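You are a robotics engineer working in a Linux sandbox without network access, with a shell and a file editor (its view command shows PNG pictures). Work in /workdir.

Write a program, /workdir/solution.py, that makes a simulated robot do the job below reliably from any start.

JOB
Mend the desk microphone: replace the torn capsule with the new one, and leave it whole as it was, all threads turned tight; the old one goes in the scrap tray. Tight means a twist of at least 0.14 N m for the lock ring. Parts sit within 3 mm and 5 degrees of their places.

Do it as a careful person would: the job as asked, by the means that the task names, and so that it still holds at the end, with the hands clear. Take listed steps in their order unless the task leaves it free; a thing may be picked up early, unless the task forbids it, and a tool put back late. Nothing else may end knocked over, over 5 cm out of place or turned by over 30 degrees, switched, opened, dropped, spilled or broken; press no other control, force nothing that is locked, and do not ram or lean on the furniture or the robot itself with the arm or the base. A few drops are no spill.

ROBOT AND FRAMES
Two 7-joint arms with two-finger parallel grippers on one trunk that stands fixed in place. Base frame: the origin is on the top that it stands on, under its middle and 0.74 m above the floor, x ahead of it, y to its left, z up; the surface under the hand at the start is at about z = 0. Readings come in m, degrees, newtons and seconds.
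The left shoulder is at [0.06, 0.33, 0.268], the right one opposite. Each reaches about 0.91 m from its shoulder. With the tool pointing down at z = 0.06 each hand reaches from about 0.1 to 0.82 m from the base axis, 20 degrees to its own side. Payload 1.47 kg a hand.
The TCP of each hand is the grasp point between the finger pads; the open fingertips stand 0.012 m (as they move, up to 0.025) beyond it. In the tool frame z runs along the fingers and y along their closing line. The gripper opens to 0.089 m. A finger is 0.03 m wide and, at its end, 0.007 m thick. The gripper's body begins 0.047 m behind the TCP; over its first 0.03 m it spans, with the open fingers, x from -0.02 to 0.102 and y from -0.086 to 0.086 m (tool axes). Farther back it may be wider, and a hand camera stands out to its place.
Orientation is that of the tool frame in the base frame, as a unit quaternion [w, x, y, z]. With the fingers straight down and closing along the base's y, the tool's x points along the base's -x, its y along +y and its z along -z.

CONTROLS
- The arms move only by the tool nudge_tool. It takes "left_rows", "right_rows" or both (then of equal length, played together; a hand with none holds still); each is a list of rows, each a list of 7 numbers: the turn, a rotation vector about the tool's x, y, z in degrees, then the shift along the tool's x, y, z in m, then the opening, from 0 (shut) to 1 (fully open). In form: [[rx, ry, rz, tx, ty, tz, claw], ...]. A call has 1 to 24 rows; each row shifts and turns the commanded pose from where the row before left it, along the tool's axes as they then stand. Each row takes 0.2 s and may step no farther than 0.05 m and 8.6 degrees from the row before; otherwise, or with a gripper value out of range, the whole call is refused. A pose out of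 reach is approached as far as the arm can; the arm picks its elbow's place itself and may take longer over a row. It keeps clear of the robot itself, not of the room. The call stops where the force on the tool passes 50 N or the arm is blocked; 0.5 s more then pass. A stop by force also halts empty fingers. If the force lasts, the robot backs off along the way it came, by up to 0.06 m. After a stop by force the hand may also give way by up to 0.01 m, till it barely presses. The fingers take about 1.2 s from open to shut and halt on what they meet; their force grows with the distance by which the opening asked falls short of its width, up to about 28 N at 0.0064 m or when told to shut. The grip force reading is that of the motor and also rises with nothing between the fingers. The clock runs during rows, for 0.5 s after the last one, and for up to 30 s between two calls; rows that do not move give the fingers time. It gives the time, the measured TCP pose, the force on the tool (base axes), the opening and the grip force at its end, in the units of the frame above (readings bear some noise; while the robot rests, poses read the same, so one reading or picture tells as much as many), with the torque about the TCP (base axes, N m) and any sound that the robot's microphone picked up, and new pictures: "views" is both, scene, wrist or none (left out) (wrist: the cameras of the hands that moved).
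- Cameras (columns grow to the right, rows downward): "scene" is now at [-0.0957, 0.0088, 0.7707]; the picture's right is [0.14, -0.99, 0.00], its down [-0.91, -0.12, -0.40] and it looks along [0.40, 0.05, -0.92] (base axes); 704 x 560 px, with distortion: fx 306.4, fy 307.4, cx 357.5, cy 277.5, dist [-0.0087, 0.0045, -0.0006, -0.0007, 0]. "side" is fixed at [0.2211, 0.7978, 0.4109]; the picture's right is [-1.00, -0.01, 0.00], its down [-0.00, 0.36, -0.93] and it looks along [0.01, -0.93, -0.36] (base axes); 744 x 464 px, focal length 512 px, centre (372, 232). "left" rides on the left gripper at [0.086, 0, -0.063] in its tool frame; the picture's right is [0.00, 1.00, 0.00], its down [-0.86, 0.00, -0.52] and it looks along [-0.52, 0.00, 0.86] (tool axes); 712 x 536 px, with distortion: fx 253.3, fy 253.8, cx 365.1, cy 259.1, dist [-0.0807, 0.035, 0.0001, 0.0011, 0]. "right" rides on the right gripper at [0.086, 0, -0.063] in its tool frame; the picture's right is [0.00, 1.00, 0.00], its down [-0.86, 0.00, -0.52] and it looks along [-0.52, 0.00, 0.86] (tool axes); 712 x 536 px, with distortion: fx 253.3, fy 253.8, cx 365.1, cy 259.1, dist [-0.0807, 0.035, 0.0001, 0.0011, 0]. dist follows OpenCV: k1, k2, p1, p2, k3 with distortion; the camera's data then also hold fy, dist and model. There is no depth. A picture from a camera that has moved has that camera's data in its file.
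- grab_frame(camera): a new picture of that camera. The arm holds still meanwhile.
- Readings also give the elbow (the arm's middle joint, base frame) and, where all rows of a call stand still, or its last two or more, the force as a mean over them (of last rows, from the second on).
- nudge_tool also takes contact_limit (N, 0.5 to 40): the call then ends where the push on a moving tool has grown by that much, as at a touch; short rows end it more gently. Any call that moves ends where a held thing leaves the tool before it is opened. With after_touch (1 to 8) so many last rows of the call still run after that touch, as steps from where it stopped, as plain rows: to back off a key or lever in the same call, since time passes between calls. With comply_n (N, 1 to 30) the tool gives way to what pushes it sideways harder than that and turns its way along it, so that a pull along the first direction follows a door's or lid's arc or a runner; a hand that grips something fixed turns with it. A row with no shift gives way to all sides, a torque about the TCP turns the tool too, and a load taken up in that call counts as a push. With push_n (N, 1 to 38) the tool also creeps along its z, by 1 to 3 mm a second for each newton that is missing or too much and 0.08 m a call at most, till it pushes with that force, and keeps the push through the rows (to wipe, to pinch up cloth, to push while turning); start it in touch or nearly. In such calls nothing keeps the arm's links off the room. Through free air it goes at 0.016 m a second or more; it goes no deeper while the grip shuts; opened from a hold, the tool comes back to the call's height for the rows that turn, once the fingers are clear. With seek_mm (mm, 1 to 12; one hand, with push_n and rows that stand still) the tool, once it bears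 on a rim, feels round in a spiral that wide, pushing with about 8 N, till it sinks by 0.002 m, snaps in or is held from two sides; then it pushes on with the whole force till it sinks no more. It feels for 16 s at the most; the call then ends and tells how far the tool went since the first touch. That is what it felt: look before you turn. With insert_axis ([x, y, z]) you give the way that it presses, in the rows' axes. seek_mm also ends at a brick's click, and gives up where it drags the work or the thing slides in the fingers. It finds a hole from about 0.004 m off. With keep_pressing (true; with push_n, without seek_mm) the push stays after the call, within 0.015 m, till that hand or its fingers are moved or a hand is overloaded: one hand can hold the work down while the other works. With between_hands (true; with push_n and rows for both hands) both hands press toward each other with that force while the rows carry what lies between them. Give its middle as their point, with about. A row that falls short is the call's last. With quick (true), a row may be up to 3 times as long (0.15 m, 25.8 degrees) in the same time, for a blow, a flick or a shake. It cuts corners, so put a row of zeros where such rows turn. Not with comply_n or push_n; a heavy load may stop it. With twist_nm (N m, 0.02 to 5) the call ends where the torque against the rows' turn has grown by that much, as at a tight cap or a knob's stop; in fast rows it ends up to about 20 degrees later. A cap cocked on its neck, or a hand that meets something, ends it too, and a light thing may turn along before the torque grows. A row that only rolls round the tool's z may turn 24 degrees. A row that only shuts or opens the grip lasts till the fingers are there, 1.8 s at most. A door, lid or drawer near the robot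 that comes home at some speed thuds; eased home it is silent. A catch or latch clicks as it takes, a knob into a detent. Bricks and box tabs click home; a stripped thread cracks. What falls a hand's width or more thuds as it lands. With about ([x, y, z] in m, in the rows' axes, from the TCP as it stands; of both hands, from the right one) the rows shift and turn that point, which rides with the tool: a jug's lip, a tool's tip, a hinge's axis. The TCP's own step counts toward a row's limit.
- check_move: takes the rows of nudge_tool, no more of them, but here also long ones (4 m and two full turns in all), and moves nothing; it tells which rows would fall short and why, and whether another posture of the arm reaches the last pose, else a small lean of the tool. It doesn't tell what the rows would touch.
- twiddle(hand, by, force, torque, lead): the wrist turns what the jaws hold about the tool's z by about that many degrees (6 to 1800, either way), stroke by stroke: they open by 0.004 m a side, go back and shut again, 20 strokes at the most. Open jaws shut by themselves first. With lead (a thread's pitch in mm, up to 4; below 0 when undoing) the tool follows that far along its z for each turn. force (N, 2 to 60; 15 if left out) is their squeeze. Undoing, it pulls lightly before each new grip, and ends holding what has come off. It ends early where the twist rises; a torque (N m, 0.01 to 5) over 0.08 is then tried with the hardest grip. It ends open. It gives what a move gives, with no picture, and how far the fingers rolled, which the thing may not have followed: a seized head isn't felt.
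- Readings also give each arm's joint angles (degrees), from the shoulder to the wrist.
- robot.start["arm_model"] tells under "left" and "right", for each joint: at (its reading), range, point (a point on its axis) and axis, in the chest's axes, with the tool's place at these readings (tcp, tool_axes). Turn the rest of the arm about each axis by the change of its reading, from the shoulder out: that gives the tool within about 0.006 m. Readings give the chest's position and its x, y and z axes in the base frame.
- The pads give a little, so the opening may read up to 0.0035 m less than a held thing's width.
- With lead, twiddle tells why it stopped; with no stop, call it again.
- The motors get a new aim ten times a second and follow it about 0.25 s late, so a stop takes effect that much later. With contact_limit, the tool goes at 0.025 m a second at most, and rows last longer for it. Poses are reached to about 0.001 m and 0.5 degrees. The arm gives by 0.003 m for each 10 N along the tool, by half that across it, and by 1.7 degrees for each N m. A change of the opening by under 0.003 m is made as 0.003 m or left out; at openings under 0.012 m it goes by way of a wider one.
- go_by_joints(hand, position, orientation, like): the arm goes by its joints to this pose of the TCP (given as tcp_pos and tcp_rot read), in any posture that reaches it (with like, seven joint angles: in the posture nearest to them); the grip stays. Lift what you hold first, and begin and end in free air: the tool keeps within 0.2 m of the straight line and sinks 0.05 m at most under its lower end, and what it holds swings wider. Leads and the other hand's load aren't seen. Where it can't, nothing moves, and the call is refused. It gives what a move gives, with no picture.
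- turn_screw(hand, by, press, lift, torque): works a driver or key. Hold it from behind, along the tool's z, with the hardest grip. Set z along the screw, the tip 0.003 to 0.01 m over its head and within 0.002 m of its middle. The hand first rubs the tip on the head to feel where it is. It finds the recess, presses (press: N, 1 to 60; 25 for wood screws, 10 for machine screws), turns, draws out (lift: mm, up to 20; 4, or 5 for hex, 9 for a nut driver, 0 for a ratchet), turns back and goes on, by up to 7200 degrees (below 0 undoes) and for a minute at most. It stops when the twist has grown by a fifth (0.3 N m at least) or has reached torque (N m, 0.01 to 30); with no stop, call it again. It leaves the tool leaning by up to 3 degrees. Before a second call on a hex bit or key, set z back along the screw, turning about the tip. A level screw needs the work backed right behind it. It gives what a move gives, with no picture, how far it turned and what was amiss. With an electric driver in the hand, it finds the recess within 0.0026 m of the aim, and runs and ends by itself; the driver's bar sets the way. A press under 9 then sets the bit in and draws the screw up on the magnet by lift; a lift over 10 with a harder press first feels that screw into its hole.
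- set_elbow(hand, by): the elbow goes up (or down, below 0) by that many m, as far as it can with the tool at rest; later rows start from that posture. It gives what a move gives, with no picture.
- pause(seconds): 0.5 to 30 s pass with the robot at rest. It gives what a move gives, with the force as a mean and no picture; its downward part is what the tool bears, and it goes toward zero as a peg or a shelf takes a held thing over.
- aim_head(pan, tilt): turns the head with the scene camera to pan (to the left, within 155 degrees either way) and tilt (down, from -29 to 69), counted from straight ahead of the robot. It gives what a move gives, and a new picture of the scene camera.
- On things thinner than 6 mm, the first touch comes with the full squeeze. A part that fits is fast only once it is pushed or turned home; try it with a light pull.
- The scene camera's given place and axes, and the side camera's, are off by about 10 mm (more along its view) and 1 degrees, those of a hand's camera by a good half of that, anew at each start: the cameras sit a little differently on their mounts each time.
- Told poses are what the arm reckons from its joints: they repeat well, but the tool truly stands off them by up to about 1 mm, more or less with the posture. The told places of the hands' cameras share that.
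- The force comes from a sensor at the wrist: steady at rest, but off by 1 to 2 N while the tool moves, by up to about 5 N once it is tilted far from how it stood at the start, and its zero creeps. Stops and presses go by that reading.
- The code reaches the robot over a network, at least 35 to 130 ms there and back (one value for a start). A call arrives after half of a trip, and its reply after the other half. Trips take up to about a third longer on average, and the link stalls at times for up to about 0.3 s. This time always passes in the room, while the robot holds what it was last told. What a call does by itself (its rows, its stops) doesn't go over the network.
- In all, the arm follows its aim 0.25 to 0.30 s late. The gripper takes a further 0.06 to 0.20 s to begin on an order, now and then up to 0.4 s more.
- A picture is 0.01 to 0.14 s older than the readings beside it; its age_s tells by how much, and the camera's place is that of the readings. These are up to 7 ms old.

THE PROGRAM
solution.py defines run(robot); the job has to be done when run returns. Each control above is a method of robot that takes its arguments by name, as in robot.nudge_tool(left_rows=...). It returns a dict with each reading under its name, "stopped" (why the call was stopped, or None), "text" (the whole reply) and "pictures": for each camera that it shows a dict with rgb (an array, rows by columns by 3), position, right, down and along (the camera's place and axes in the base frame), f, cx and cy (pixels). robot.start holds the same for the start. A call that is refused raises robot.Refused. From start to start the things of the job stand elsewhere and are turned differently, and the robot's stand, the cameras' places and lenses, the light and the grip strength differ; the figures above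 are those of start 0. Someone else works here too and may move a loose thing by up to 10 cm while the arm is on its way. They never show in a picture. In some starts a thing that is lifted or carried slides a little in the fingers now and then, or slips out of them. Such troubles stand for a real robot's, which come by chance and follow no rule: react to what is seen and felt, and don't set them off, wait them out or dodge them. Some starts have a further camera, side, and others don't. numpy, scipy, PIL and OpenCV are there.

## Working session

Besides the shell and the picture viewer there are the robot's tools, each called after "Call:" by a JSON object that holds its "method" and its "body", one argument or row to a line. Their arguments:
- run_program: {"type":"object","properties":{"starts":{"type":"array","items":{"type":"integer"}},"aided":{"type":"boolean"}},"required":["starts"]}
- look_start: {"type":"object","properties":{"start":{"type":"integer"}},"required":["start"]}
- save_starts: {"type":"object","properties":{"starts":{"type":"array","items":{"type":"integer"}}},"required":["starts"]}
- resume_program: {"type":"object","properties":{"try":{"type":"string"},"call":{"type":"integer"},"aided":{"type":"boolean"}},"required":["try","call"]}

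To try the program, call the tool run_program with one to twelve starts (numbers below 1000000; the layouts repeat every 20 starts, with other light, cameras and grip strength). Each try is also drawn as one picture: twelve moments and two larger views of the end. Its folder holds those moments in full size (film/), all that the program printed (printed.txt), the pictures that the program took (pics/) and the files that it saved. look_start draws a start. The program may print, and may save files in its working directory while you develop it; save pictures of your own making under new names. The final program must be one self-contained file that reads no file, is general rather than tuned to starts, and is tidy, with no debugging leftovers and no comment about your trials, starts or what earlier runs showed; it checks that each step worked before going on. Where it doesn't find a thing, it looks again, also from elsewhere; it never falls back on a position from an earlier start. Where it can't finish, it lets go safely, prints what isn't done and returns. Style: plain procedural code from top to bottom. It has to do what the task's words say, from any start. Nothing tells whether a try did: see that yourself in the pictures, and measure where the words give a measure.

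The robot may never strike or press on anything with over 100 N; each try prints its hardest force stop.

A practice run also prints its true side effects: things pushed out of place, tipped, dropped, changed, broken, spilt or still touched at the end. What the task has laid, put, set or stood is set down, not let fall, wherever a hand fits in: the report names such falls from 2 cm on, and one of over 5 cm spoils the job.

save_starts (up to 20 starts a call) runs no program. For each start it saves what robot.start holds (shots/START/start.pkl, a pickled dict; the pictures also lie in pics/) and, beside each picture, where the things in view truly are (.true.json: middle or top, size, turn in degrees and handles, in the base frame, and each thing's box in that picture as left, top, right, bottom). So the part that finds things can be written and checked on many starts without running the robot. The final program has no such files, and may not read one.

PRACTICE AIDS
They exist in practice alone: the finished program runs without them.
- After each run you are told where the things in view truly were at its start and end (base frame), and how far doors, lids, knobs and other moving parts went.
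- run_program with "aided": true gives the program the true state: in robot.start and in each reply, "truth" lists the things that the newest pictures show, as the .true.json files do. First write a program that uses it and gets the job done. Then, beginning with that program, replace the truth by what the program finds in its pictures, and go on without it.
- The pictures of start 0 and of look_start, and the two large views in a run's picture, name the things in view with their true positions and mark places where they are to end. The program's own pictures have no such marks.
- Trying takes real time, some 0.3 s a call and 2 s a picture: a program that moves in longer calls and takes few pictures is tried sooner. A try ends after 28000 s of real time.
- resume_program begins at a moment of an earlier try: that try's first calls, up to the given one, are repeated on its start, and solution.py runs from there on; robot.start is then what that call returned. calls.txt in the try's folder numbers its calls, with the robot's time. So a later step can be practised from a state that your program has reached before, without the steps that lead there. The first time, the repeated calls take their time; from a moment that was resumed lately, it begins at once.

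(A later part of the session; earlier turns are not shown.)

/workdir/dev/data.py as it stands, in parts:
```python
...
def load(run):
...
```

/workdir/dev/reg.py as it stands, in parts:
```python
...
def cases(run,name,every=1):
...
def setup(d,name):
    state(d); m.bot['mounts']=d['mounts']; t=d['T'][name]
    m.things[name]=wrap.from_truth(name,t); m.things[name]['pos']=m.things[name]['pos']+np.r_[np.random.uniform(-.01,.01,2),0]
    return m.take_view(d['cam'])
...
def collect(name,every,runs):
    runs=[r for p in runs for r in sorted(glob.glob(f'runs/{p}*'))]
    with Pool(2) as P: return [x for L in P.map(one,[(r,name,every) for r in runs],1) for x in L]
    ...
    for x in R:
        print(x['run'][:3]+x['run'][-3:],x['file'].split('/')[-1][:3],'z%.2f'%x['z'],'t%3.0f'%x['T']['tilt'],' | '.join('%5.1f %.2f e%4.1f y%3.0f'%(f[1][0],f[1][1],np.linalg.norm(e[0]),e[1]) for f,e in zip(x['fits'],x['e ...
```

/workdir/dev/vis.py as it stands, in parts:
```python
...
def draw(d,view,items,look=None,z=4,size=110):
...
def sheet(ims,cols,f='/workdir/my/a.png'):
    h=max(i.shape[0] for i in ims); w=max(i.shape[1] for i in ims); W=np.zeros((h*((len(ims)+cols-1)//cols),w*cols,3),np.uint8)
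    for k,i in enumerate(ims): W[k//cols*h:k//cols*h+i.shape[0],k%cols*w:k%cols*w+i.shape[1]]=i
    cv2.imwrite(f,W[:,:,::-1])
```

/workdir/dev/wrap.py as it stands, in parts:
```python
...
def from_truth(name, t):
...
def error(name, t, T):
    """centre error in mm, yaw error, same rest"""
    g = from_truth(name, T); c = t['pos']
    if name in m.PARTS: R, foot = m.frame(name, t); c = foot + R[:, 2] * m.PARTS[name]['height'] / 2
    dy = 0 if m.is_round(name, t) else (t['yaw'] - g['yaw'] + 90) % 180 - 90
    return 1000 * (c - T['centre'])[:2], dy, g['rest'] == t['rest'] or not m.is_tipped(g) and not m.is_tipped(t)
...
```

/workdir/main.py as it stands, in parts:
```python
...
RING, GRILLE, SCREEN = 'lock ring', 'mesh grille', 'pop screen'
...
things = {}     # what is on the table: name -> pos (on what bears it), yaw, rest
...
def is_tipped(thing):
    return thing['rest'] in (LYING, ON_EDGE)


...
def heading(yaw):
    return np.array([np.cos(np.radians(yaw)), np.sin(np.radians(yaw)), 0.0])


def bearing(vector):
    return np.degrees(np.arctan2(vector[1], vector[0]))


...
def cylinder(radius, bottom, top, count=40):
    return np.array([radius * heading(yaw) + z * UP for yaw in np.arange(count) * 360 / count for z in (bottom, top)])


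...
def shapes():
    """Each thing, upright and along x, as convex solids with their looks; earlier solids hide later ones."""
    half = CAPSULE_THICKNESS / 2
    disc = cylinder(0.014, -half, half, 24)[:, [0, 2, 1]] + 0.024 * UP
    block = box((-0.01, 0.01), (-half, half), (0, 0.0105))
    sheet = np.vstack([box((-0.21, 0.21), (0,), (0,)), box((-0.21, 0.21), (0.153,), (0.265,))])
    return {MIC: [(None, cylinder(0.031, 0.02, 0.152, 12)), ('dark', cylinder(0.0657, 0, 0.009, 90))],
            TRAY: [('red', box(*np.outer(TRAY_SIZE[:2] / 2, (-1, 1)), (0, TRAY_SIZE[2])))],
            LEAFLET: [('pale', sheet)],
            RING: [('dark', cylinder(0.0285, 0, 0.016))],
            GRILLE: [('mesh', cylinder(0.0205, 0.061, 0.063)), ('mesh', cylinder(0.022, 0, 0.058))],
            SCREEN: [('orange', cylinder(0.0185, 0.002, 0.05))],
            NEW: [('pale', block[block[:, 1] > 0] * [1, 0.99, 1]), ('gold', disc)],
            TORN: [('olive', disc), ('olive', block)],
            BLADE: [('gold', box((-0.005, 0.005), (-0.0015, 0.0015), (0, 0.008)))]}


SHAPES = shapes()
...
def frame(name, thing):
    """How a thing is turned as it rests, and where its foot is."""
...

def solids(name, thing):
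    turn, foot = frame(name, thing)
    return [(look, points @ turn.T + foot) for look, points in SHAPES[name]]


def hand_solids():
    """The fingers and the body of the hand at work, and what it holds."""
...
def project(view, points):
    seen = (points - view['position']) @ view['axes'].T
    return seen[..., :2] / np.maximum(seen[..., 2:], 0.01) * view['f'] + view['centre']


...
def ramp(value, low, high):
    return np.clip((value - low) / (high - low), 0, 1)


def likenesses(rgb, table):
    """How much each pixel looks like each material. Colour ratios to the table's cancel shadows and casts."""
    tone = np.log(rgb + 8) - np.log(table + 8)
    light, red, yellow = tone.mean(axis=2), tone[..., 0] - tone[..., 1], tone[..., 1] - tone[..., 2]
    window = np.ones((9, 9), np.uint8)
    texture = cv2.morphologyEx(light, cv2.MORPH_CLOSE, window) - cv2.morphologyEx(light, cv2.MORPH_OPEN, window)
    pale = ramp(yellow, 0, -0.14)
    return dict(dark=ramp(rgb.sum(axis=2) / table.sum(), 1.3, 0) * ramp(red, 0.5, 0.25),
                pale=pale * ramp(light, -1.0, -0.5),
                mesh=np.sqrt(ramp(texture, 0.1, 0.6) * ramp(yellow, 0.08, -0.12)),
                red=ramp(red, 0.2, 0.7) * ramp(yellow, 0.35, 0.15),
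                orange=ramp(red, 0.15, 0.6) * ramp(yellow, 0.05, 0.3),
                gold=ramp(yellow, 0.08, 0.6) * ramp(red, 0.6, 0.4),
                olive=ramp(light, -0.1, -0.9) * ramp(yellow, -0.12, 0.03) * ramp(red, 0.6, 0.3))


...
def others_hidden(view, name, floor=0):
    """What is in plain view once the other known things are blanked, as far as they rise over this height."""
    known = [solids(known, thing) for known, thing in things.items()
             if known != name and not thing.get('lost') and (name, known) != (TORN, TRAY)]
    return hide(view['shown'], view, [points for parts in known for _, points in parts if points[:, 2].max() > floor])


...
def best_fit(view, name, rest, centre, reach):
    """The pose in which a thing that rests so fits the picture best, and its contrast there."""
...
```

```bash
cd /workdir && cat > /tmp/gv.py <<'EOF'
import sys; sys.path.insert(0,'/workdir/dev'); from reg import *
name=m.GRILLE; ims=[]
for run,f in (('036_start64','272'),('037_start79','237'),('037_start99','248'),('036_start67','296'),('036_start57','123'),('037_start74','174')):
    d=[d for d in data.load('runs/'+run) if f'/{f}_' in d['file']][0]
    view=setup(d,name); t=wrap.from_truth(name,d['T'][name])
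    z=d['reply'][d['cam']+'_tcp_pos'][2]; s=150 if z<.15 else 100
    ims+=[draw(d,view,[(name,dict(t,pos=t['pos']))],None,300/s,s) if 0 else None]
    ims.pop()
    a=draw(d,view,[(name,t)],None,300/s,s); b=draw(d,view,[(name,t)],'mesh',300/s,s)
    sh=m.SHAPES[name]; 
    p=d['pic']; K=np.array([[p['f'],0,p['cx']],[0,p['fy'],p['cy']],[0,0,1]]); im=cv2.undistort(p['rgb'],K,np.array(p['dist']))
    c=m.project(view,np.vstack([p for _,p in m.solids(name,t)][-1]).mean(0)); o=np.clip((c-s/2).astype(int),0,np.array(im.shape[1::-1])-s)
    raw=cv2.resize(im[o[1]:o[1]+s,o[0]:o[0]+s],(300,300),interpolation=cv2.INTER_CUBIC)
    ims+=[raw,b]
sheet(ims,4)
EOF
python3 /tmp/gv.py
```

```text
(no output)
```

View /workdir/my/a.png

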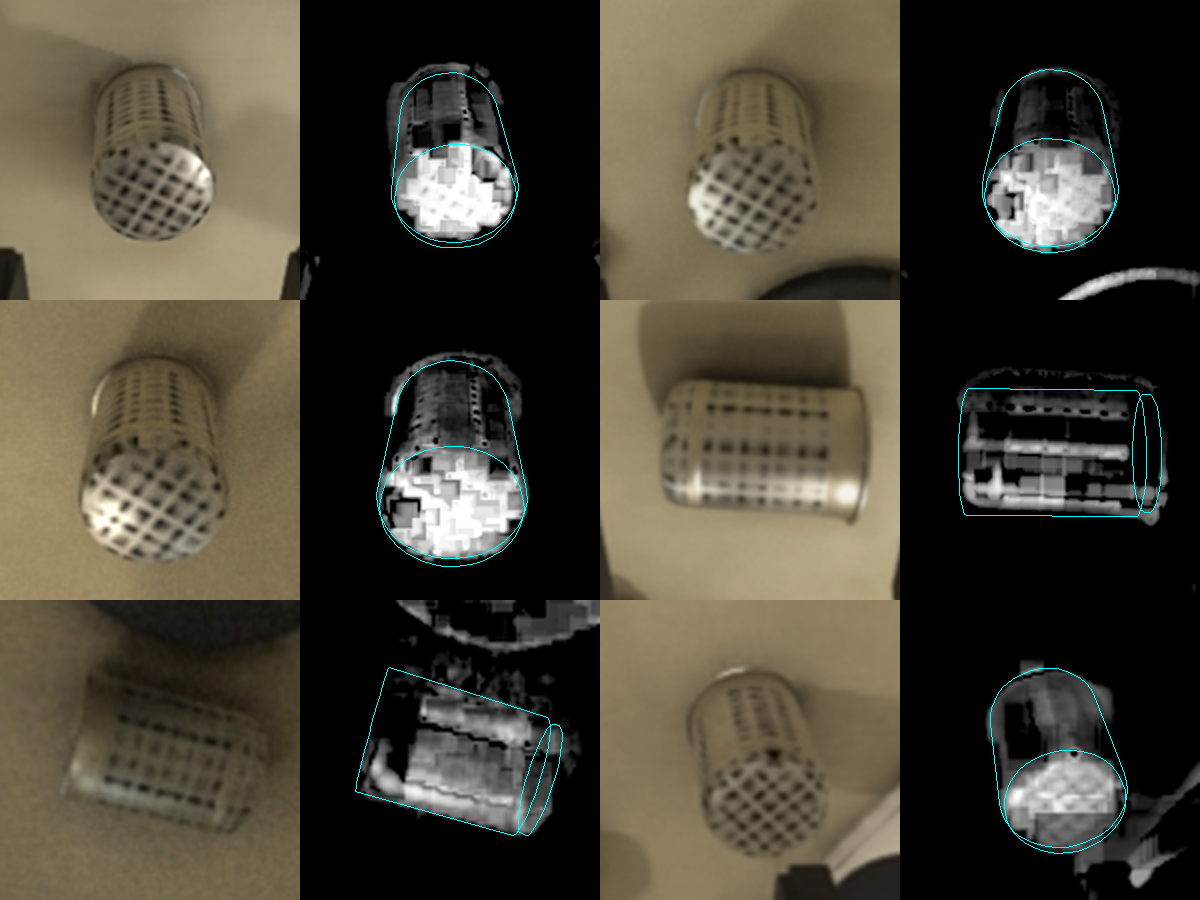

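```bash
cd /workdir && python3 - <<'EOF'
s=open('main.py').read()
s=s.replace("""                mesh=np.sqrt(ramp(texture, 0.1, 0.6) * ramp(yellow, 0.08, -0.12)),
""","""                mesh=np.sqrt(ramp(texture, 0.1, 0.6) * ramp(yellow, 0.08, -0.12)),
                holes=ramp(holes, 0.05, 0.25),
""")
s=s.replace("""    pale = ramp(yellow, 0, -0.14)
""","""    holes = cv2.morphologyEx(cv2.morphologyEx(light, cv2.MORPH_BLACKHAT, window), cv2.MORPH_CLOSE, window)
    pale = ramp(yellow, 0, -0.14)
""")
s=s.replace("""GRILLE: [('mesh', cylinder(0.0205, 0.061, 0.063)), ('mesh', cylinder(0.022, 0, 0.058))],""",
"""GRILLE: [('mesh', cylinder(0.0205, 0.061, 0.063)), ('holes', cylinder(0.022, 0.006, 0.06))],""")
open('main.py','w').write(s)
EOF
sed -i "s/'mesh',300/'holes',300/" /tmp/gv.py; python3 /tmp/gv.py; python3 dev/reg.py GRILLE 1 030 031 036 037
```

```text
036t57 120 z0.30 t 92  25.9 0.16 e14.1 y  0 |  41.1 0.24 e 9.6 y  5
036t57 123 z0.21 t 92  41.8 0.18 e16.2 y  0 |  55.3 0.24 e 9.0 y  4
036t57 138 z0.30 t 92  31.5 0.17 e 3.7 y  0 |  43.1 0.24 e12.0 y  6
036t59 362 z0.13 t  0  91.9 0.25 e 3.7 y  0 | 102.1 0.31 e 6.4 y-67
036t61 324 z0.13 t  0 104.9 0.27 e 5.7 y  0 |  95.1 0.27 e 5.7 y 26
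036t63 286 z0.13 t  0  99.9 0.28 e 2.6 y  0 | 107.9 0.33 e 4.8 y 22
036t64 272 z0.13 t  0  93.9 0.27 e 6.8 y  0 | 126.8 0.41 e 2.4 y 38
036t67 296 z0.11 t 92  45.1 0.10 e29.9 y  0 |  78.3 0.22 e14.2 y 89
036t67 303 z0.30 t 92  30.9 0.16 e13.9 y  0 |  34.6 0.18 e18.3 y 89
036t67 306 z0.30 t 92  23.5 0.22 e157.7 y  0 |  35.7 0.19 e14.4 y-79
036t67 309 z0.30 t 92  29.7 0.26 e136.0 y  0 |  33.8 0.17 e22.8 y 87
037119 230 z0.13 t  0  93.7 0.27 e 2.6 y  0 | 116.4 0.37 e 4.7 y-54
037t70 233 z0.13 t  0 102.6 0.28 e 4.3 y  0 | 128.0 0.38 e 3.4 y 53
037t71 269 z0.13 t  0  86.6 0.24 e 4.6 y  0 |  99.4 0.30 e 3.4 y-36
037t74 174 z0.22 t  0  59.1 0.30 e 1.8 y  0 |  67.4 0.38 e 8.2 y 54
037t74 175 z0.22 t  0  55.4 0.28 e 2.5 y  0 |  69.0 0.38 e 7.7 y 56
037t74 228 z0.13 t  0 119.7 0.32 e 4.6 y  0 | 121.7 0.36 e 4.1 y-41
037t77 236 z0.13 t  0  87.3 0.24 e 3.1 y  0 |  79.6 0.25 e17.8 y-44
037t78 236 z0.13 t  0  74.9 0.22 e 3.3 y  0 |  91.2 0.29 e 5.4 y 72
037t79 237 z0.13 t  0  77.9 0.22 e 3.3 y  0 | 108.3 0.33 e 6.4 y-79
037t86 238 z0.13 t  0  92.0 0.26 e 3.5 y  0 |  99.8 0.31 e 4.2 y-43
037t92 327 z0.13 t  0  99.2 0.27 e 5.4 y  0 | 118.6 0.36 e 2.9 y 44
037t99 248 z0.13 t  0  94.3 0.24 e 5.1 y  0 | 111.3 0.31 e 3.9 y-47
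```

View /workdir/my/a.png

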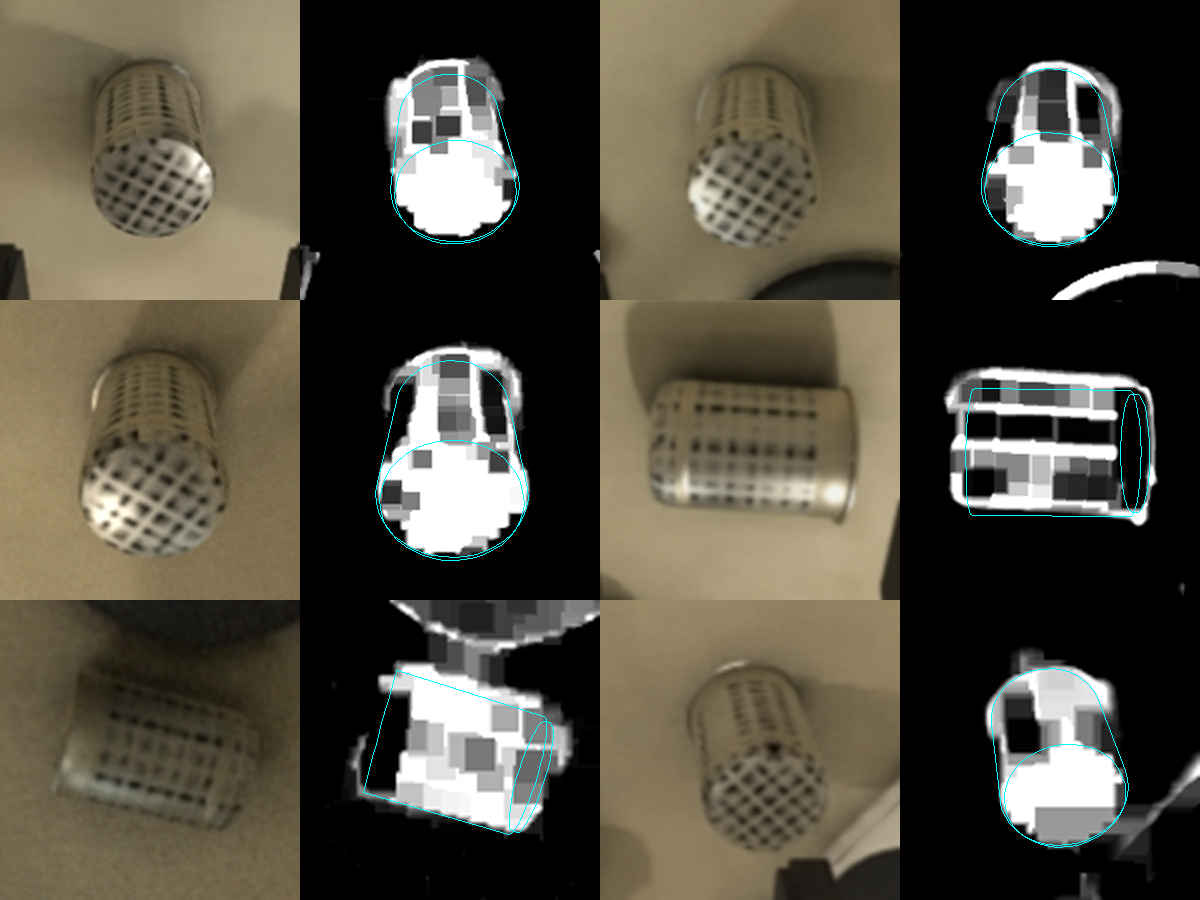

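```bash
cd /workdir && python3 - <<'EOF'
s=open('main.py').read()
s=s.replace("""                holes=ramp(holes, 0.05, 0.25),
""","")
s=s.replace("""    holes = cv2.morphologyEx(cv2.morphologyEx(light, cv2.MORPH_BLACKHAT, window), cv2.MORPH_CLOSE, window)
""","")
s=s.replace("""('holes', cylinder(0.022, 0.006, 0.06))],""","""('mesh', cylinder(0.022, 0, 0.058))],""")
open('main.py','w').write(s)
EOF
cat > /tmp/gt.py <<'EOF'
import sys; sys.path.insert(0,'/workdir/dev'); import reg; from reg import *
name=m.GRILLE
full=m.SHAPES[name]
def one(a):
    run,name,every=a; L=[]
    for d in cases(run,name,every):
        view=setup(d,name); T=d['T'][name]; v=dict(view,shown=m.others_hidden(view,name,0)); row=[]
        for sh in ([full[0]],[('mesh',m.cylinder(.0195,.063,.064))]):
            m.SHAPES[name]=sh
            f=m.best_fit(v,name,m.STANDING,m.things[name]['pos'],.12); e=wrap.error(name,f[0],T)
            ax=m.heading(m.bearing(f[0]['pos']-view['position']))
            row.append('%.2f e%4.1f along %4.1f'%(f[1][1],np.linalg.norm(e[0]),e[0]@ax[:2]))
        m.SHAPES[name]=full
        L.append('%s %s z%.2f t%3.0f '%(run[5:],d['file'].split('/')[-1][:3],d['reply'][d['cam']+'_tcp_pos'][2],T['tilt'])+' | '.join(row))
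    return L
reg.one=one
print('\n'.join(collect(name,1,['036','037'])))
EOF
python3 /tmp/gt.py
```

```text
036_start57 120 z0.30 t 92 0.18 e14.3 along -13.8 | 0.19 e14.8 along -14.4
036_start57 123 z0.21 t 92 0.16 e15.7 along -14.8 | 0.16 e15.4 along -14.9
036_start57 138 z0.30 t 92 0.14 e22.0 along -14.5 | 0.16 e13.1 along -13.0
036_start59 362 z0.13 t  0 0.29 e 3.1 along -2.4 | 0.28 e 3.7 along -2.5
036_start61 324 z0.13 t  0 0.43 e 1.6 along -1.5 | 0.38 e 1.6 along -1.5
036_start63 286 z0.13 t  0 0.36 e 2.1 along -2.0 | 0.37 e 1.4 along -1.4
036_start64 272 z0.13 t  0 0.32 e 4.2 along -4.2 | 0.44 e 3.5 along -3.5
036_start67 296 z0.11 t 92 0.10 e32.9 along -28.1 | 0.10 e30.7 along -29.8
036_start67 303 z0.30 t 92 0.14 e131.9 along 88.6 | 0.14 e130.5 along 86.4
036_start67 306 z0.30 t 92 0.13 e15.6 along  2.9 | 0.14 e14.4 along  1.9
036_start67 309 z0.30 t 92 0.09 e17.0 along  8.8 | 0.09 e14.6 along  0.0
037_start119 230 z0.13 t  0 0.41 e 0.2 along  0.1 | 0.38 e 0.2 along  0.1
037_start70 233 z0.13 t  0 0.35 e 2.3 along -2.3 | 0.44 e 1.7 along -1.4
037_start71 269 z0.13 t  0 0.38 e 2.4 along -2.3 | 0.33 e 3.8 along -3.8
037_start74 174 z0.22 t  0 0.28 e 3.1 along  3.1 | 0.26 e 5.1 along -4.9
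037_start74 175 z0.22 t  0 0.26 e 2.5 along  2.5 | 0.27 e 2.3 along -1.0
037_start74 228 z0.13 t  0 0.40 e 2.5 along -1.8 | 0.32 e 2.1 along -1.4
037_start77 236 z0.13 t  0 0.29 e 3.1 along -2.2 | 0.27 e 4.8 along -3.2
037_start78 236 z0.13 t  0 0.32 e 1.3 along -0.6 | 0.31 e 1.3 along -0.3
037_start79 237 z0.13 t  0 0.26 e 0.2 along -0.1 | 0.29 e 1.2 along -1.1
037_start86 238 z0.13 t  0 0.37 e 2.4 along -1.8 | 0.34 e 2.6 along -1.5
037_start92 327 z0.13 t  0 0.34 e 3.1 along -3.1 | 0.43 e 2.7 along -2.6
037_start99 248 z0.13 t  0 0.29 e 1.8 along -1.8 | 0.29 e 3.3 along -3.0
```

```bash
cd /workdir && python3 - <<'EOF'
s=open('/tmp/gt.py').read()
s=s.replace("for sh in ([full[0]],[('mesh',m.cylinder(.0195,.063,.064))]):","for sh in [[('mesh',m.cylinder(r,z,z+.001))] for r in (.019,.020,.021) for z in (.059,.061)]:")
s=s.replace("row.append('%.2f e%4.1f along %4.1f'%(f[1][1],np.linalg.norm(e[0]),e[0]@ax[:2]))","row.append((f[1][1],np.linalg.norm(e[0]),e[0]@ax[:2]))")
s=s.replace("""L.append('%s %s z%.2f t%3.0f '%(run[5:],d['file'].split('/')[-1][:3],d['reply'][d['cam']+'_tcp_pos'][2],T['tilt'])+' | '.join(row))""","if T['tilt']<10: L.append(row)")
s=s.replace("print('\\n'.join(collect(name,1,['036','037'])))","A=np.array(collect(name,1,['036','037'])); print(np.c_[A.mean(0),A[...,0].min(0),A[...,1].max(0)])")
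open('/tmp/gt2.py','w').write(s)
EOF
python3 /tmp/gt2.py
```

```text
[[ 0.3128  2.6473  1.4331  0.2377  3.9342]
 [ 0.3171  2.0345 -0.1075  0.2535  3.8515]
 [ 0.3393  2.0458  0.7253  0.2586  3.7542]
 [ 0.3477  1.7195 -0.3106  0.2706  3.7713]
 [ 0.3388  1.74    0.92    0.2561  4.4883]
 [ 0.3286  2.1237 -1.0117  0.2524  4.0934]]
```

```bash
cd /workdir && python3 - <<'EOF'
s=open('main.py').read()
s=s.replace("""GRILLE: [('mesh', cylinder(0.0205, 0.061, 0.063)), ('mesh', cylinder(0.022, 0, 0.058))],""",
"""GRILLE: [('mesh', cylinder(0.02, 0.061, 0.062)), ('mesh', cylinder(0.022, 0, 0.06))],""")
s=s.replace('''def solids(name, thing):
    turn, foot = frame(name, thing)
    return [(look, points @ turn.T + foot) for look, points in SHAPES[name]]
''','''def solids(name, thing):
    """A thing's solids in their place. Upright, the grille's wall mirrors the table and has no look of its own."""
    turn, foot = frame(name, thing)
    looks = ('mesh', None) if name == GRILLE and not is_tipped(thing) else [look for look, _ in SHAPES[name]]
    return [(look, points @ turn.T + foot) for look, (_, points) in zip(looks, SHAPES[name])]
''')
open('main.py','w').write(s)
EOF
python3 dev/reg.py GRILLE 1 036 037; python3 dev/reg.py SCREEN 1 036 037
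```

```text
036t57 120 z0.30 t 92  18.7 0.19 e14.0 y  0 |  29.1 0.16 e 1.0 y  3
036t57 123 z0.21 t 92  21.5 0.16 e15.4 y  0 |  41.4 0.17 e 3.4 y  3
036t57 138 z0.30 t 92  15.3 0.15 e12.5 y  0 |  28.2 0.15 e 1.3 y  4
036t59 362 z0.13 t  0  54.1 0.29 e 2.8 y  0 |  72.6 0.21 e 8.7 y-58
036t61 324 z0.13 t  0  80.3 0.40 e 0.7 y  0 |  62.6 0.18 e 8.6 y 11
036t63 286 z0.13 t  0  70.0 0.38 e 0.5 y  0 |  68.5 0.20 e 6.0 y 30
036t64 272 z0.13 t  0  72.7 0.42 e 2.1 y  0 |  82.8 0.25 e 5.2 y 45
036t67 296 z0.11 t 92  25.6 0.11 e32.3 y  0 |  69.3 0.19 e 3.1 y -5
036t67 303 z0.30 t 92  12.9 0.14 e130.8 y  0 |  22.3 0.11 e14.7 y 72
036t67 306 z0.30 t 92  14.1 0.14 e15.0 y  0 |  28.0 0.14 e 0.2 y -6
036t67 309 z0.30 t 92  11.0 0.09 e11.3 y  0 |  28.1 0.14 e13.1 y -1
037119 230 z0.13 t  0  72.4 0.41 e 1.0 y  0 |  83.6 0.25 e 9.0 y-58
037t70 233 z0.13 t  0  83.2 0.44 e 1.2 y  0 |  86.1 0.24 e 6.5 y 58
037t71 269 z0.13 t  0  66.7 0.35 e 2.4 y  0 |  77.5 0.22 e 7.1 y-30
037t74 174 z0.22 t  0  21.3 0.29 e 2.1 y  0 |  30.6 0.14 e 7.7 y 60
037t74 175 z0.22 t  0  19.9 0.26 e 2.5 y  0 |  30.2 0.14 e 7.6 y 60
037t74 228 z0.13 t  0  65.1 0.34 e 1.4 y  0 |  77.8 0.22 e 8.5 y-75
037t77 236 z0.13 t  0  52.6 0.28 e 3.8 y  0 |  62.5 0.18 e16.0 y-58
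037t78 236 z0.13 t  0  56.3 0.32 e 1.8 y  0 |  56.5 0.17 e 7.5 y 69
037t79 237 z0.13 t  0  55.4 0.30 e 0.5 y  0 |  64.0 0.19 e 6.4 y-59
037t86 238 z0.13 t  0  63.3 0.36 e 1.9 y  0 |  67.7 0.20 e 8.9 y-56
037t92 327 z0.13 t  0  80.4 0.43 e 1.4 y  0 |  78.4 0.23 e 6.8 y 42
037t99 248 z0.13 t  0  58.2 0.29 e 2.1 y  0 |  77.9 0.21 e 8.5 y-53
036t57 140 z0.21 t 90  55.7 0.39 e 7.0 y  0 |  88.3 0.54 e 1.7 y -0
036t57 248 z0.10 t 90  82.7 0.33 e10.7 y  0 | 158.6 0.62 e 1.7 y -0
036t57 254 z0.10 t 90  82.1 0.32 e10.8 y  0 | 159.3 0.62 e 1.8 y  0
036t57 260 z0.10 t 90  82.8 0.33 e10.7 y  0 | 158.9 0.62 e 1.2 y -0
036t57 272 z0.22 t 90  32.5 0.23 e11.7 y  0 |  80.4 0.49 e 0.8 y  1
036t57 275 z0.10 t 90  76.7 0.30 e 9.4 y  0 | 169.9 0.67 e 3.0 y  0
036t57 282 z0.10 t 90  79.1 0.31 e 9.0 y  0 | 154.3 0.60 e 0.2 y  0
036t57 295 z0.22 t180  78.2 0.54 e 1.3 y  0 |  50.4 0.31 e 8.8 y-66
036t57 298 z0.12 t180 140.6 0.61 e 0.8 y  0 |  82.5 0.35 e 2.5 y-50
036t57 321 z0.11 t180 143.8 0.62 e 0.6 y  0 |  89.2 0.37 e 3.2 y-68
036t57 345 z0.12 t180 145.3 0.63 e 0.9 y  0 |  87.8 0.37 e 3.5 y-68
036t58 169 z0.21 t180  82.8 0.55 e 2.2 y  0 |  60.1 0.34 e 5.2 y  0
036t58 239 z0.11 t180 126.3 0.52 e 0.8 y  0 |  94.4 0.37 e 1.3 y 89
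036t58 254 z0.22 t180  83.8 0.56 e 2.4 y  0 |  60.9 0.35 e 5.5 y  9
036t58 257 z0.11 t180 132.5 0.54 e 0.6 y  0 |  91.4 0.36 e 3.5 y-54
036t58 304 z0.11 t180 133.0 0.54 e 1.4 y  0 |  93.6 0.37 e 3.7 y 10
036t58 352 z0.12 t180 130.7 0.53 e 1.1 y  0 |  93.2 0.37 e 1.8 y 51
036t58 398 z0.11 t180 132.5 0.54 e 1.5 y  0 |  94.4 0.37 e 2.0 y-90
036t59 243 z0.11 t  0 111.7 0.48 e 0.6 y  0 |  77.6 0.32 e 7.5 y-46
036t59 257 z0.21 t 90  40.4 0.28 e 7.0 y  0 |  96.7 0.57 e 2.0 y  0
036t59 280 z0.22 t 90  38.1 0.27 e 9.4 y  0 |  76.2 0.47 e 2.7 y  1
036t59 286 z0.22 t 90  38.9 0.28 e 9.1 y  0 |  76.0 0.47 e 2.6 y  1
036t59 299 z0.22 t 90  38.1 0.27 e 8.1 y  0 |  90.5 0.56 e 2.2 y  2
036t59 302 z0.10 t 90  92.3 0.38 e 9.7 y  0 | 149.7 0.60 e 2.4 y  2
036t59 314 z0.22 t 90  44.0 0.32 e 9.9 y  0 |  83.3 0.52 e 1.7 y -0
036t59 317 z0.10 t 90  89.1 0.37 e 8.6 y  0 | 153.2 0.61 e 2.6 y  0
036t59 324 z0.10 t 90  87.2 0.36 e 8.8 y  0 | 145.7 0.59 e 0.3 y  1
036t59 337 z0.22 t  0  69.0 0.50 e 1.3 y  0 |  49.6 0.31 e 7.0 y-64
036t59 343 z0.11 t  0 110.5 0.48 e 0.8 y  0 |  78.6 0.33 e 8.3 y-85
036t60 156 z0.21 t180  74.2 0.70 e 0.9 y  0 |  59.3 0.54 e 6.3 y  2
036t61 162 z0.30 t  0  61.8 0.61 e 1.3 y  0 |  41.4 0.36 e 6.6 y 33
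036t61 164 z0.22 t  0  73.0 0.56 e 1.0 y  0 |  46.6 0.32 e 7.5 y 35
036t61 198 z0.10 t  0  57.3 0.39 e 1.3 y  0 |  54.2 0.38 e 8.7 y 84
036t61 255 z0.21 t  0  65.8 0.67 e 0.1 y  0 |  55.7 0.56 e 8.7 y 84
036t61 262 z0.10 t  0 149.7 0.47 e 1.5 y  0 |  92.1 0.26 e 1.6 y 32
036t61 290 z0.11 t  0 120.2 0.71 e 1.0 y  0 |  74.8 0.40 e 8.3 y-79
036t61 306 z0.12 t  0 109.7 0.46 e 1.3 y  0 |  85.7 0.33 e 1.7 y-89
036t62 199 z0.30 t  0  68.2 0.61 e 3.4 y  0 |  42.4 0.33 e 4.7 y 55
036t63 249 z0.11 t  0 112.9 0.50 e 1.2 y  0 |  76.3 0.32 e 7.5 y 21
036t63 260 z0.30 t  0  70.1 0.64 e 0.4 y  0 |  42.5 0.30 e 4.4 y 36
036t63 262 z0.21 t  0  83.8 0.59 e 1.1 y  0 |  50.9 0.31 e 8.4 y 22
036t63 266 z0.12 t  0 108.7 0.49 e 0.8 y  0 |  75.4 0.32 e 8.8 y 42
036t64 254 z0.11 t  0  99.8 0.46 e 1.2 y  0 |  71.5 0.32 e 8.3 y 38
036t67 274 z0.12 t  0 109.3 0.48 e 4.3 y  0 |  75.3 0.32 e 5.8 y-31
037119 212 z0.12 t  0 100.7 0.47 e 1.5 y  0 |  81.2 0.36 e 1.9 y-49
037t70 214 z0.12 t  0 108.7 0.47 e 0.7 y  0 |  81.4 0.33 e 2.1 y 68
037t71 250 z0.12 t  0 106.2 0.46 e 0.9 y  0 |  89.7 0.37 e 0.5 y  0
037t74 207 z0.11 t  0 112.3 0.48 e 1.8 y  0 |  84.7 0.34 e 2.2 y-52
037t77 217 z0.11 t  0 108.4 0.46 e 2.5 y  0 |  86.2 0.35 e 3.6 y-84
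037t78 216 z0.12 t  0  95.7 0.45 e 1.7 y  0 |  68.7 0.31 e 9.2 y  9
037t79 218 z0.12 t  0 104.5 0.47 e 2.2 y  0 |  84.5 0.35 e 3.0 y-47
037t86 217 z0.12 t  0 108.2 0.49 e 0.4 y  0 |  86.2 0.38 e 1.1 y-35
037t92 308 z0.12 t  0 133.6 0.58 e 1.3 y  0 |  81.7 0.34 e 3.8 y 25
037t99 186 z0.10 t  0  96.6 0.49 e 1.1 y  0 |  90.2 0.41 e13.2 y 76
037t99 228 z0.11 t  0 118.6 0.47 e 2.7 y  0 |  89.4 0.34 e 2.6 y-55
```

```bash
cd /workdir && (time python3 dev/reg.py NEW 1 036 037 > /tmp/new.txt); python3 dev/reg.py TORN 1 036 037 > /tmp/torn.txt; cat > /tmp/ev.py <<'EOF'
import sys,pickle; sys.path.insert(0,'/workdir/dev'); from reg import *
for N in sys.argv[1:]:
    R=pickle.load(open(f'/tmp/reg_{N}.pkl','rb')); rests=m.PARTS[getattr(m,N)]['rests']
    for pw in (1,2):
        ratios=[]
        for x in R:
            k=rests.index(x['true'] if x['true']!=m.UPSIDE_DOWN else m.STANDING)
            sc=[abs(f[1][0])*f[1][1]**pw for f in x['fits']]
            ratios.append(sc[k]/max(s for i,s in enumerate(sc) if i!=k))
        print(N,pw,len(R),np.sort(ratios)[:12].round(2))
    for x,r in zip(R,ratios):
        k=rests.index(x['true'] if x['true']!=m.UPSIDE_DOWN else m.STANDING)
        if r<1.15 or np.linalg.norm(x['errs'][k][0])>4 or abs(x['errs'][k][1])>10: print(x['run'][:3]+x['run'][-3:],x['file'].split('/')[-1][:3],'z%.2f'%x['z'],'t%3.0f c%.3f'%(x['T']['tilt'],x['T']['centre'][2]),k,' | '.join('%5.1f %.2f e%4.1f y%3.0f'%(f[1][0],f[1][1],np.linalg.norm(e[0]),e[1]) for f,e in zip(x['fits'],x['errs'])))
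EOF
python3 /tmp/ev.py NEW TORN
```

```text
NEW 1 151 [0.63 0.65 0.66 0.66 0.66 0.66 0.66 0.67 0.67 0.68 0.68 0.68]
NEW 2 151 [0.46 0.48 0.49 0.49 0.49 0.5  0.5  0.51 0.51 0.51 0.52 0.52]
036t57 043 z0.22 t  0 c0.019 0  51.4 0.45 e 0.1 y -3 |  27.8 0.22 e12.0 y 64 |  56.2 0.59 e 1.6 y -2
036t57 171 z0.10 t  0 c0.019 0  82.2 0.46 e 1.0 y -1 |  36.0 0.20 e14.5 y-75 |  85.4 0.51 e10.6 y -1
036t57 218 z0.22 t  0 c0.019 0  52.2 0.46 e 1.0 y -2 |  29.6 0.24 e11.2 y 82 |  56.4 0.59 e 2.1 y -1
036t57 221 z0.10 t  0 c0.019 0  83.6 0.46 e 0.7 y  0 |  34.8 0.19 e13.9 y-74 |  87.8 0.52 e10.8 y  1
036t58 059 z0.22 t  0 c0.019 0  42.5 0.34 e 2.7 y -3 |  30.3 0.23 e 9.8 y 43 |  47.6 0.46 e 2.6 y -1
036t58 212 z0.10 t  0 c0.019 0  83.4 0.43 e 2.0 y -1 |  35.1 0.18 e16.0 y 73 |  98.7 0.55 e10.0 y  1
036t59 081 z0.22 t  0 c0.019 0  43.6 0.42 e 2.0 y -2 |  31.5 0.24 e 8.2 y-55 |  45.9 0.45 e 3.6 y  1
036t59 217 z0.10 t  0 c0.019 0  78.2 0.43 e 1.8 y -1 |  34.5 0.18 e13.3 y-72 |  84.9 0.50 e 9.9 y  1
036t60 060 z0.21 t  0 c0.019 0  41.9 0.35 e 1.8 y -4 |  31.7 0.25 e 8.0 y 42 |  46.8 0.46 e 3.0 y -4
036t61 067 z0.22 t  0 c0.019 0  50.6 0.44 e 1.8 y  3 |  27.4 0.22 e 9.4 y 80 |  56.1 0.58 e 3.3 y  2
036t61 162 z0.30 t  0 c0.019 0  31.2 0.34 e 2.1 y -9 |  20.8 0.22 e 5.5 y-65 |  31.8 0.41 e 3.8 y -9
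036t61 164 z0.22 t  0 c0.019 0  33.0 0.42 e 2.9 y -3 |  23.8 0.33 e 1.3 y-17 |  34.2 0.57 e 3.6 y -2
036t61 198 z0.10 t  0 c0.019 0  65.9 0.43 e 1.1 y  0 |  27.3 0.19 e15.0 y-76 |  64.3 0.64 e 9.0 y  2
036t61 255 z0.21 t  0 c0.019 0  40.6 0.34 e 1.6 y -7 |  27.6 0.22 e 7.8 y-89 |  44.4 0.44 e 2.6 y -6
036t61 262 z0.10 t  0 c0.019 0  81.1 0.42 e 0.9 y -0 |  35.9 0.18 e13.0 y 60 |  87.5 0.49 e10.0 y  1
036t62 054 z0.21 t 92 c0.007 1  37.0 0.30 e 9.8 y-49 |  74.3 0.59 e 4.1 y -1 |  36.3 0.35 e 9.0 y-51
036t62 090 z0.21 t  0 c0.019 0  42.4 0.36 e 3.2 y -4 |  32.2 0.26 e10.0 y 75 |  47.9 0.48 e 6.3 y -2
036t63 066 z0.21 t  0 c0.019 0  48.2 0.39 e 0.4 y  4 |  38.5 0.31 e 2.8 y-73 |  49.6 0.47 e 6.6 y  1
036t63 189 z0.10 t  0 c0.019 0  87.2 0.49 e 0.8 y -0 |  35.5 0.19 e14.7 y-70 |  83.0 0.56 e 0.7 y -3
036t63 200 z0.30 t  0 c0.019 0  41.3 0.43 e 0.9 y  5 |  32.2 0.31 e 4.0 y-67 |  40.8 0.50 e 5.6 y  2
036t63 202 z0.21 t  0 c0.019 0  45.9 0.38 e 0.7 y  4 |  37.0 0.30 e 2.8 y-80 |  47.2 0.45 e 6.3 y -1
036t63 205 z0.21 t  0 c0.019 0  45.1 0.38 e 0.8 y  3 |  37.1 0.30 e 3.8 y-66 |  47.3 0.46 e 6.6 y  4
036t63 220 z0.22 t  0 c0.019 0  42.8 0.36 e 0.3 y  5 |  27.8 0.23 e 3.8 y 81 |  45.7 0.46 e 3.2 y  3
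036t63 223 z0.10 t  0 c0.019 0  84.0 0.47 e 0.7 y -0 |  34.2 0.19 e13.3 y 73 |  87.1 0.58 e 0.8 y -2
036t64 103 z0.21 t  0 c0.019 0  46.4 0.39 e 3.1 y -2 |  36.5 0.31 e 4.3 y-78 |  46.8 0.46 e 4.6 y -4
036t64 228 z0.10 t  0 c0.019 0  79.8 0.47 e 2.2 y -0 |  35.2 0.20 e13.4 y 60 |  80.9 0.57 e 1.4 y -2
036t65 064 z0.21 t 80 c0.013 2  35.0 0.31 e 5.7 y  3 |  34.2 0.27 e 1.2 y  4 |  41.0 0.38 e13.7 y  2
036t65 075 z0.10 t 80 c0.013 2  49.7 0.22 e 9.4 y-19 |  83.5 0.41 e 2.2 y -2 |  80.6 0.42 e 1.7 y  5
036t65 089 z0.09 t 80 c0.013 2  47.6 0.22 e 4.7 y -2 |  47.5 0.23 e 4.0 y  3 |  69.4 0.36 e16.6 y  1
036t65 101 z0.10 t 80 c0.013 2  44.4 0.25 e 6.3 y -4 |  43.6 0.23 e 6.6 y 11 |  61.3 0.35 e16.9 y -1
036t65 131 z0.22 t 80 c0.013 2  33.2 0.26 e 3.0 y -9 |  47.2 0.35 e 2.8 y  7 |  37.6 0.35 e 1.4 y 11
036t65 134 z0.09 t 80 c0.013 2  46.4 0.21 e 4.5 y  6 |  52.0 0.25 e 4.2 y -2 |  69.4 0.36 e16.5 y  4
036t65 146 z0.30 t 80 c0.013 2  26.2 0.27 e 6.7 y -8 |  37.6 0.36 e 4.3 y  8 |  33.1 0.40 e 1.0 y  2
036t65 148 z0.22 t 80 c0.013 2  31.7 0.25 e 3.8 y -8 |  45.6 0.35 e 3.5 y  7 |  36.1 0.33 e 2.3 y 14
036t65 157 z0.09 t 80 c0.013 2  48.3 0.22 e 4.0 y  7 |  53.3 0.26 e 4.3 y -4 |  68.5 0.36 e16.8 y  5
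036t65 166 z0.21 t 80 c0.013 2  31.9 0.27 e 3.9 y 10 |  43.5 0.35 e 2.0 y -2 |  38.3 0.38 e 1.0 y -3
036t66 081 z0.21 t  0 c0.019 0  48.1 0.40 e 2.2 y  5 |  29.1 0.23 e 7.3 y 90 |  49.9 0.49 e 4.3 y  3
036t67 121 z0.21 t  0 c0.019 0  38.5 0.30 e 2.2 y -5 |  31.8 0.25 e 3.7 y 78 |  42.4 0.39 e 5.4 y -3
036t67 244 z0.10 t  0 c0.019 0  72.2 0.40 e 1.6 y -5 |  33.0 0.18 e17.4 y 67 |  83.9 0.50 e10.9 y -2
036t68 067 z0.22 t  0 c0.019 0  46.3 0.37 e 1.9 y  2 |  42.1 0.34 e 3.4 y-70 |  49.0 0.45 e 6.1 y -2
037119 061 z0.21 t  0 c0.019 0  43.4 0.38 e 0.4 y  5 |  30.8 0.26 e 4.4 y 62 |  46.4 0.48 e 3.0 y  4
037119 185 z0.10 t  0 c0.019 0  81.3 0.48 e 0.6 y -0 |  34.9 0.20 e11.5 y 45 |  80.8 0.57 e 1.3 y -2
037t70 061 z0.22 t  0 c0.019 0  47.3 0.37 e 1.6 y -2 |  37.2 0.30 e 3.3 y 69 |  48.9 0.46 e 5.8 y -3
037t70 188 z0.10 t  0 c0.019 0  81.4 0.44 e 1.0 y  1 |  35.0 0.18 e15.8 y 85 |  89.1 0.53 e11.0 y  1
037t71 101 z0.22 t  0 c0.019 0  49.8 0.43 e 2.6 y  2 |  27.9 0.22 e 9.4 y-78 |  54.5 0.56 e 4.3 y -0
037t71 222 z0.10 t  0 c0.019 0  81.3 0.45 e 2.7 y -2 |  34.6 0.19 e16.1 y-77 |  85.2 0.57 e 2.0 y -2
037t74 049 z0.21 t  0 c0.019 0  41.6 0.34 e 2.0 y -2 |  29.3 0.23 e 9.2 y 74 |  46.4 0.45 e 1.4 y -3
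037t74 179 z0.10 t  0 c0.019 0  86.5 0.46 e 1.4 y  1 |  35.1 0.18 e14.9 y-75 |  94.5 0.55 e10.7 y  0
037t77 042 z0.22 t  0 c0.019 0  45.6 0.40 e 1.8 y -5 |  28.2 0.22 e11.4 y 59 |  51.8 0.54 e 2.6 y -4
037t77 185 z0.10 t  0 c0.019 0  75.3 0.41 e 2.6 y -3 |  34.0 0.18 e13.7 y 82 |  88.1 0.52 e11.3 y -2
037t78 060 z0.21 t  0 c0.019 0  38.4 0.34 e 1.4 y -7 |  28.3 0.23 e 9.4 y 55 |  43.5 0.45 e 2.1 y -4
037t78 183 z0.10 t  0 c0.019 0  68.7 0.41 e 0.8 y -4 |  33.8 0.19 e15.8 y 70 |  81.7 0.52 e10.9 y -2
037t79 063 z0.21 t  0 c0.019 0  44.5 0.40 e 0.9 y -5 |  26.4 0.21 e11.6 y 82 |  50.8 0.54 e 2.2 y -4
037t79 192 z0.10 t  0 c0.019 0  69.9 0.39 e 1.6 y -3 |  34.6 0.19 e13.6 y-79 |  84.9 0.52 e 9.7 y -2
037t86 067 z0.21 t  0 c0.019 0  45.1 0.39 e 1.8 y  4 |  29.1 0.24 e 6.9 y-82 |  46.8 0.47 e 3.8 y  4
037t86 191 z0.10 t  0 c0.019 0  74.1 0.43 e 1.4 y  3 |  33.0 0.18 e17.2 y-57 |  76.6 0.53 e 1.3 y  0
037t88 062 z0.21 t  0 c0.019 0  46.9 0.37 e 2.4 y  2 |  36.7 0.29 e 4.2 y-85 |  48.3 0.45 e 4.9 y -0
037t92 065 z0.22 t  0 c0.019 0  41.8 0.35 e 2.4 y -2 |  28.9 0.23 e 5.7 y-77 |  46.3 0.46 e 3.2 y -2
037t92 280 z0.10 t  0 c0.019 0  87.0 0.48 e 2.2 y -1 |  34.6 0.18 e15.1 y 88 |  93.4 0.55 e 9.8 y  0
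037t99 062 z0.21 t  0 c0.019 0  48.4 0.45 e 1.8 y -2 |  33.2 0.26 e 3.1 y 83 |  46.6 0.44 e 3.9 y  4
037t99 186 z0.10 t  0 c0.019 0  93.0 0.45 e 1.5 y -6 |  67.7 0.35 e12.9 y  2 | 103.9 0.53 e 7.9 y -2
037t99 198 z0.22 t  0 c0.019 0  43.8 0.34 e 1.3 y  2 |  37.7 0.30 e 0.7 y-80 |  48.9 0.44 e 5.4 y  1
037t99 202 z0.10 t  0 c0.019 0  82.5 0.42 e 0.2 y -2 |  35.6 0.18 e15.7 y 86 |  94.7 0.52 e10.6 y -0
TORN 1 40 [0.77 0.86 0.89 0.91 0.96 1.   1.04 1.08 1.13 1.14 1.18 1.26]
TORN 2 40 [0.71 0.82 0.87 0.89 0.97 1.03 1.12 1.14 1.25 1.27 1.4  1.48]
036t58 189 z0.21 t 92 c0.007 1  46.1 0.37 e141.2 y 20 |  47.0 0.36 e 2.4 y -2 |  50.7 0.37 e147.3 y 20
036t63 185 z0.21 t  0 c0.023 0  53.8 0.53 e 1.8 y -1 |  31.4 0.24 e62.3 y 14 |  55.4 0.50 e 9.2 y -2
036t64 223 z0.21 t  0 c0.023 0  32.9 0.32 e 7.5 y  8 |  30.1 0.21 e63.5 y 44 |  39.5 0.35 e 8.5 y -6
036t68 252 z0.10 t  0 c0.019 0  84.9 0.54 e 2.5 y  0 |  49.8 0.27 e 8.7 y -9 |  83.1 0.51 e 2.3 y  1
036t68 267 z0.10 t  0 c0.019 0  80.7 0.51 e 5.0 y  1 |  51.4 0.27 e 7.1 y  8 |  88.4 0.52 e 2.3 y  1
036t68 282 z0.10 t  0 c0.019 0  78.5 0.51 e 2.3 y  0 |  47.1 0.26 e 9.1 y -9 |  82.8 0.50 e 0.6 y -0
036t68 297 z0.10 t  0 c0.019 0  85.0 0.54 e 3.0 y -0 |  50.6 0.27 e 8.8 y  8 |  88.1 0.53 e 0.4 y  0
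036t68 312 z0.10 t  0 c0.019 0  79.6 0.51 e 2.9 y -0 |  52.7 0.28 e 8.2 y  8 |  89.1 0.53 e 1.2 y  0
real	0m43.234s
user	1m22.966s
sys	0m0.846s
```

```bash
cd /workdir && cat > /tmp/gv.py <<'EOF'
import sys; sys.path.insert(0,'/workdir/dev'); from reg import *
def show(name,items,looks=()):
  ims=[]
  for run,f in items:
    d=[d for d in data.load('runs/'+run) if f'/{f}_' in d['file']][0]
    view=setup(d,name); t=wrap.from_truth(name,d['T'][name])
    z=d['reply'][d['cam']+'_tcp_pos'][2]; s=100 if z<.15 else 60
    p=d['pic']; K=np.array([[p['f'],0,p['cx']],[0,p['fy'],p['cy']],[0,0,1]]); im=cv2.undistort(p['rgb'],K,np.array(p['dist']))
    c=m.project(view,np.vstack([p for _,p in m.solids(name,t)][-1]).mean(0)); o=np.clip((c-s/2).astype(int),0,np.array(im.shape[1::-1])-s)
    ims+=[cv2.resize(im[o[1]:o[1]+s,o[0]:o[0]+s],(200,200),interpolation=cv2.INTER_CUBIC)]+[draw(d,view,[(name,t)],l,200/s,s) for l in looks]
  sheet(ims,6)
if __name__=='__main__':
  show(m.NEW,[('036_start65',f) for f in ('064','075','089','101','131','166')]+[('036_start57','043'),('036_start57','171'),('036_start63','189'),('036_start62','054')],('gold','pale'))
EOF
python3 /tmp/gv.py
```

```text
(no output)
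```

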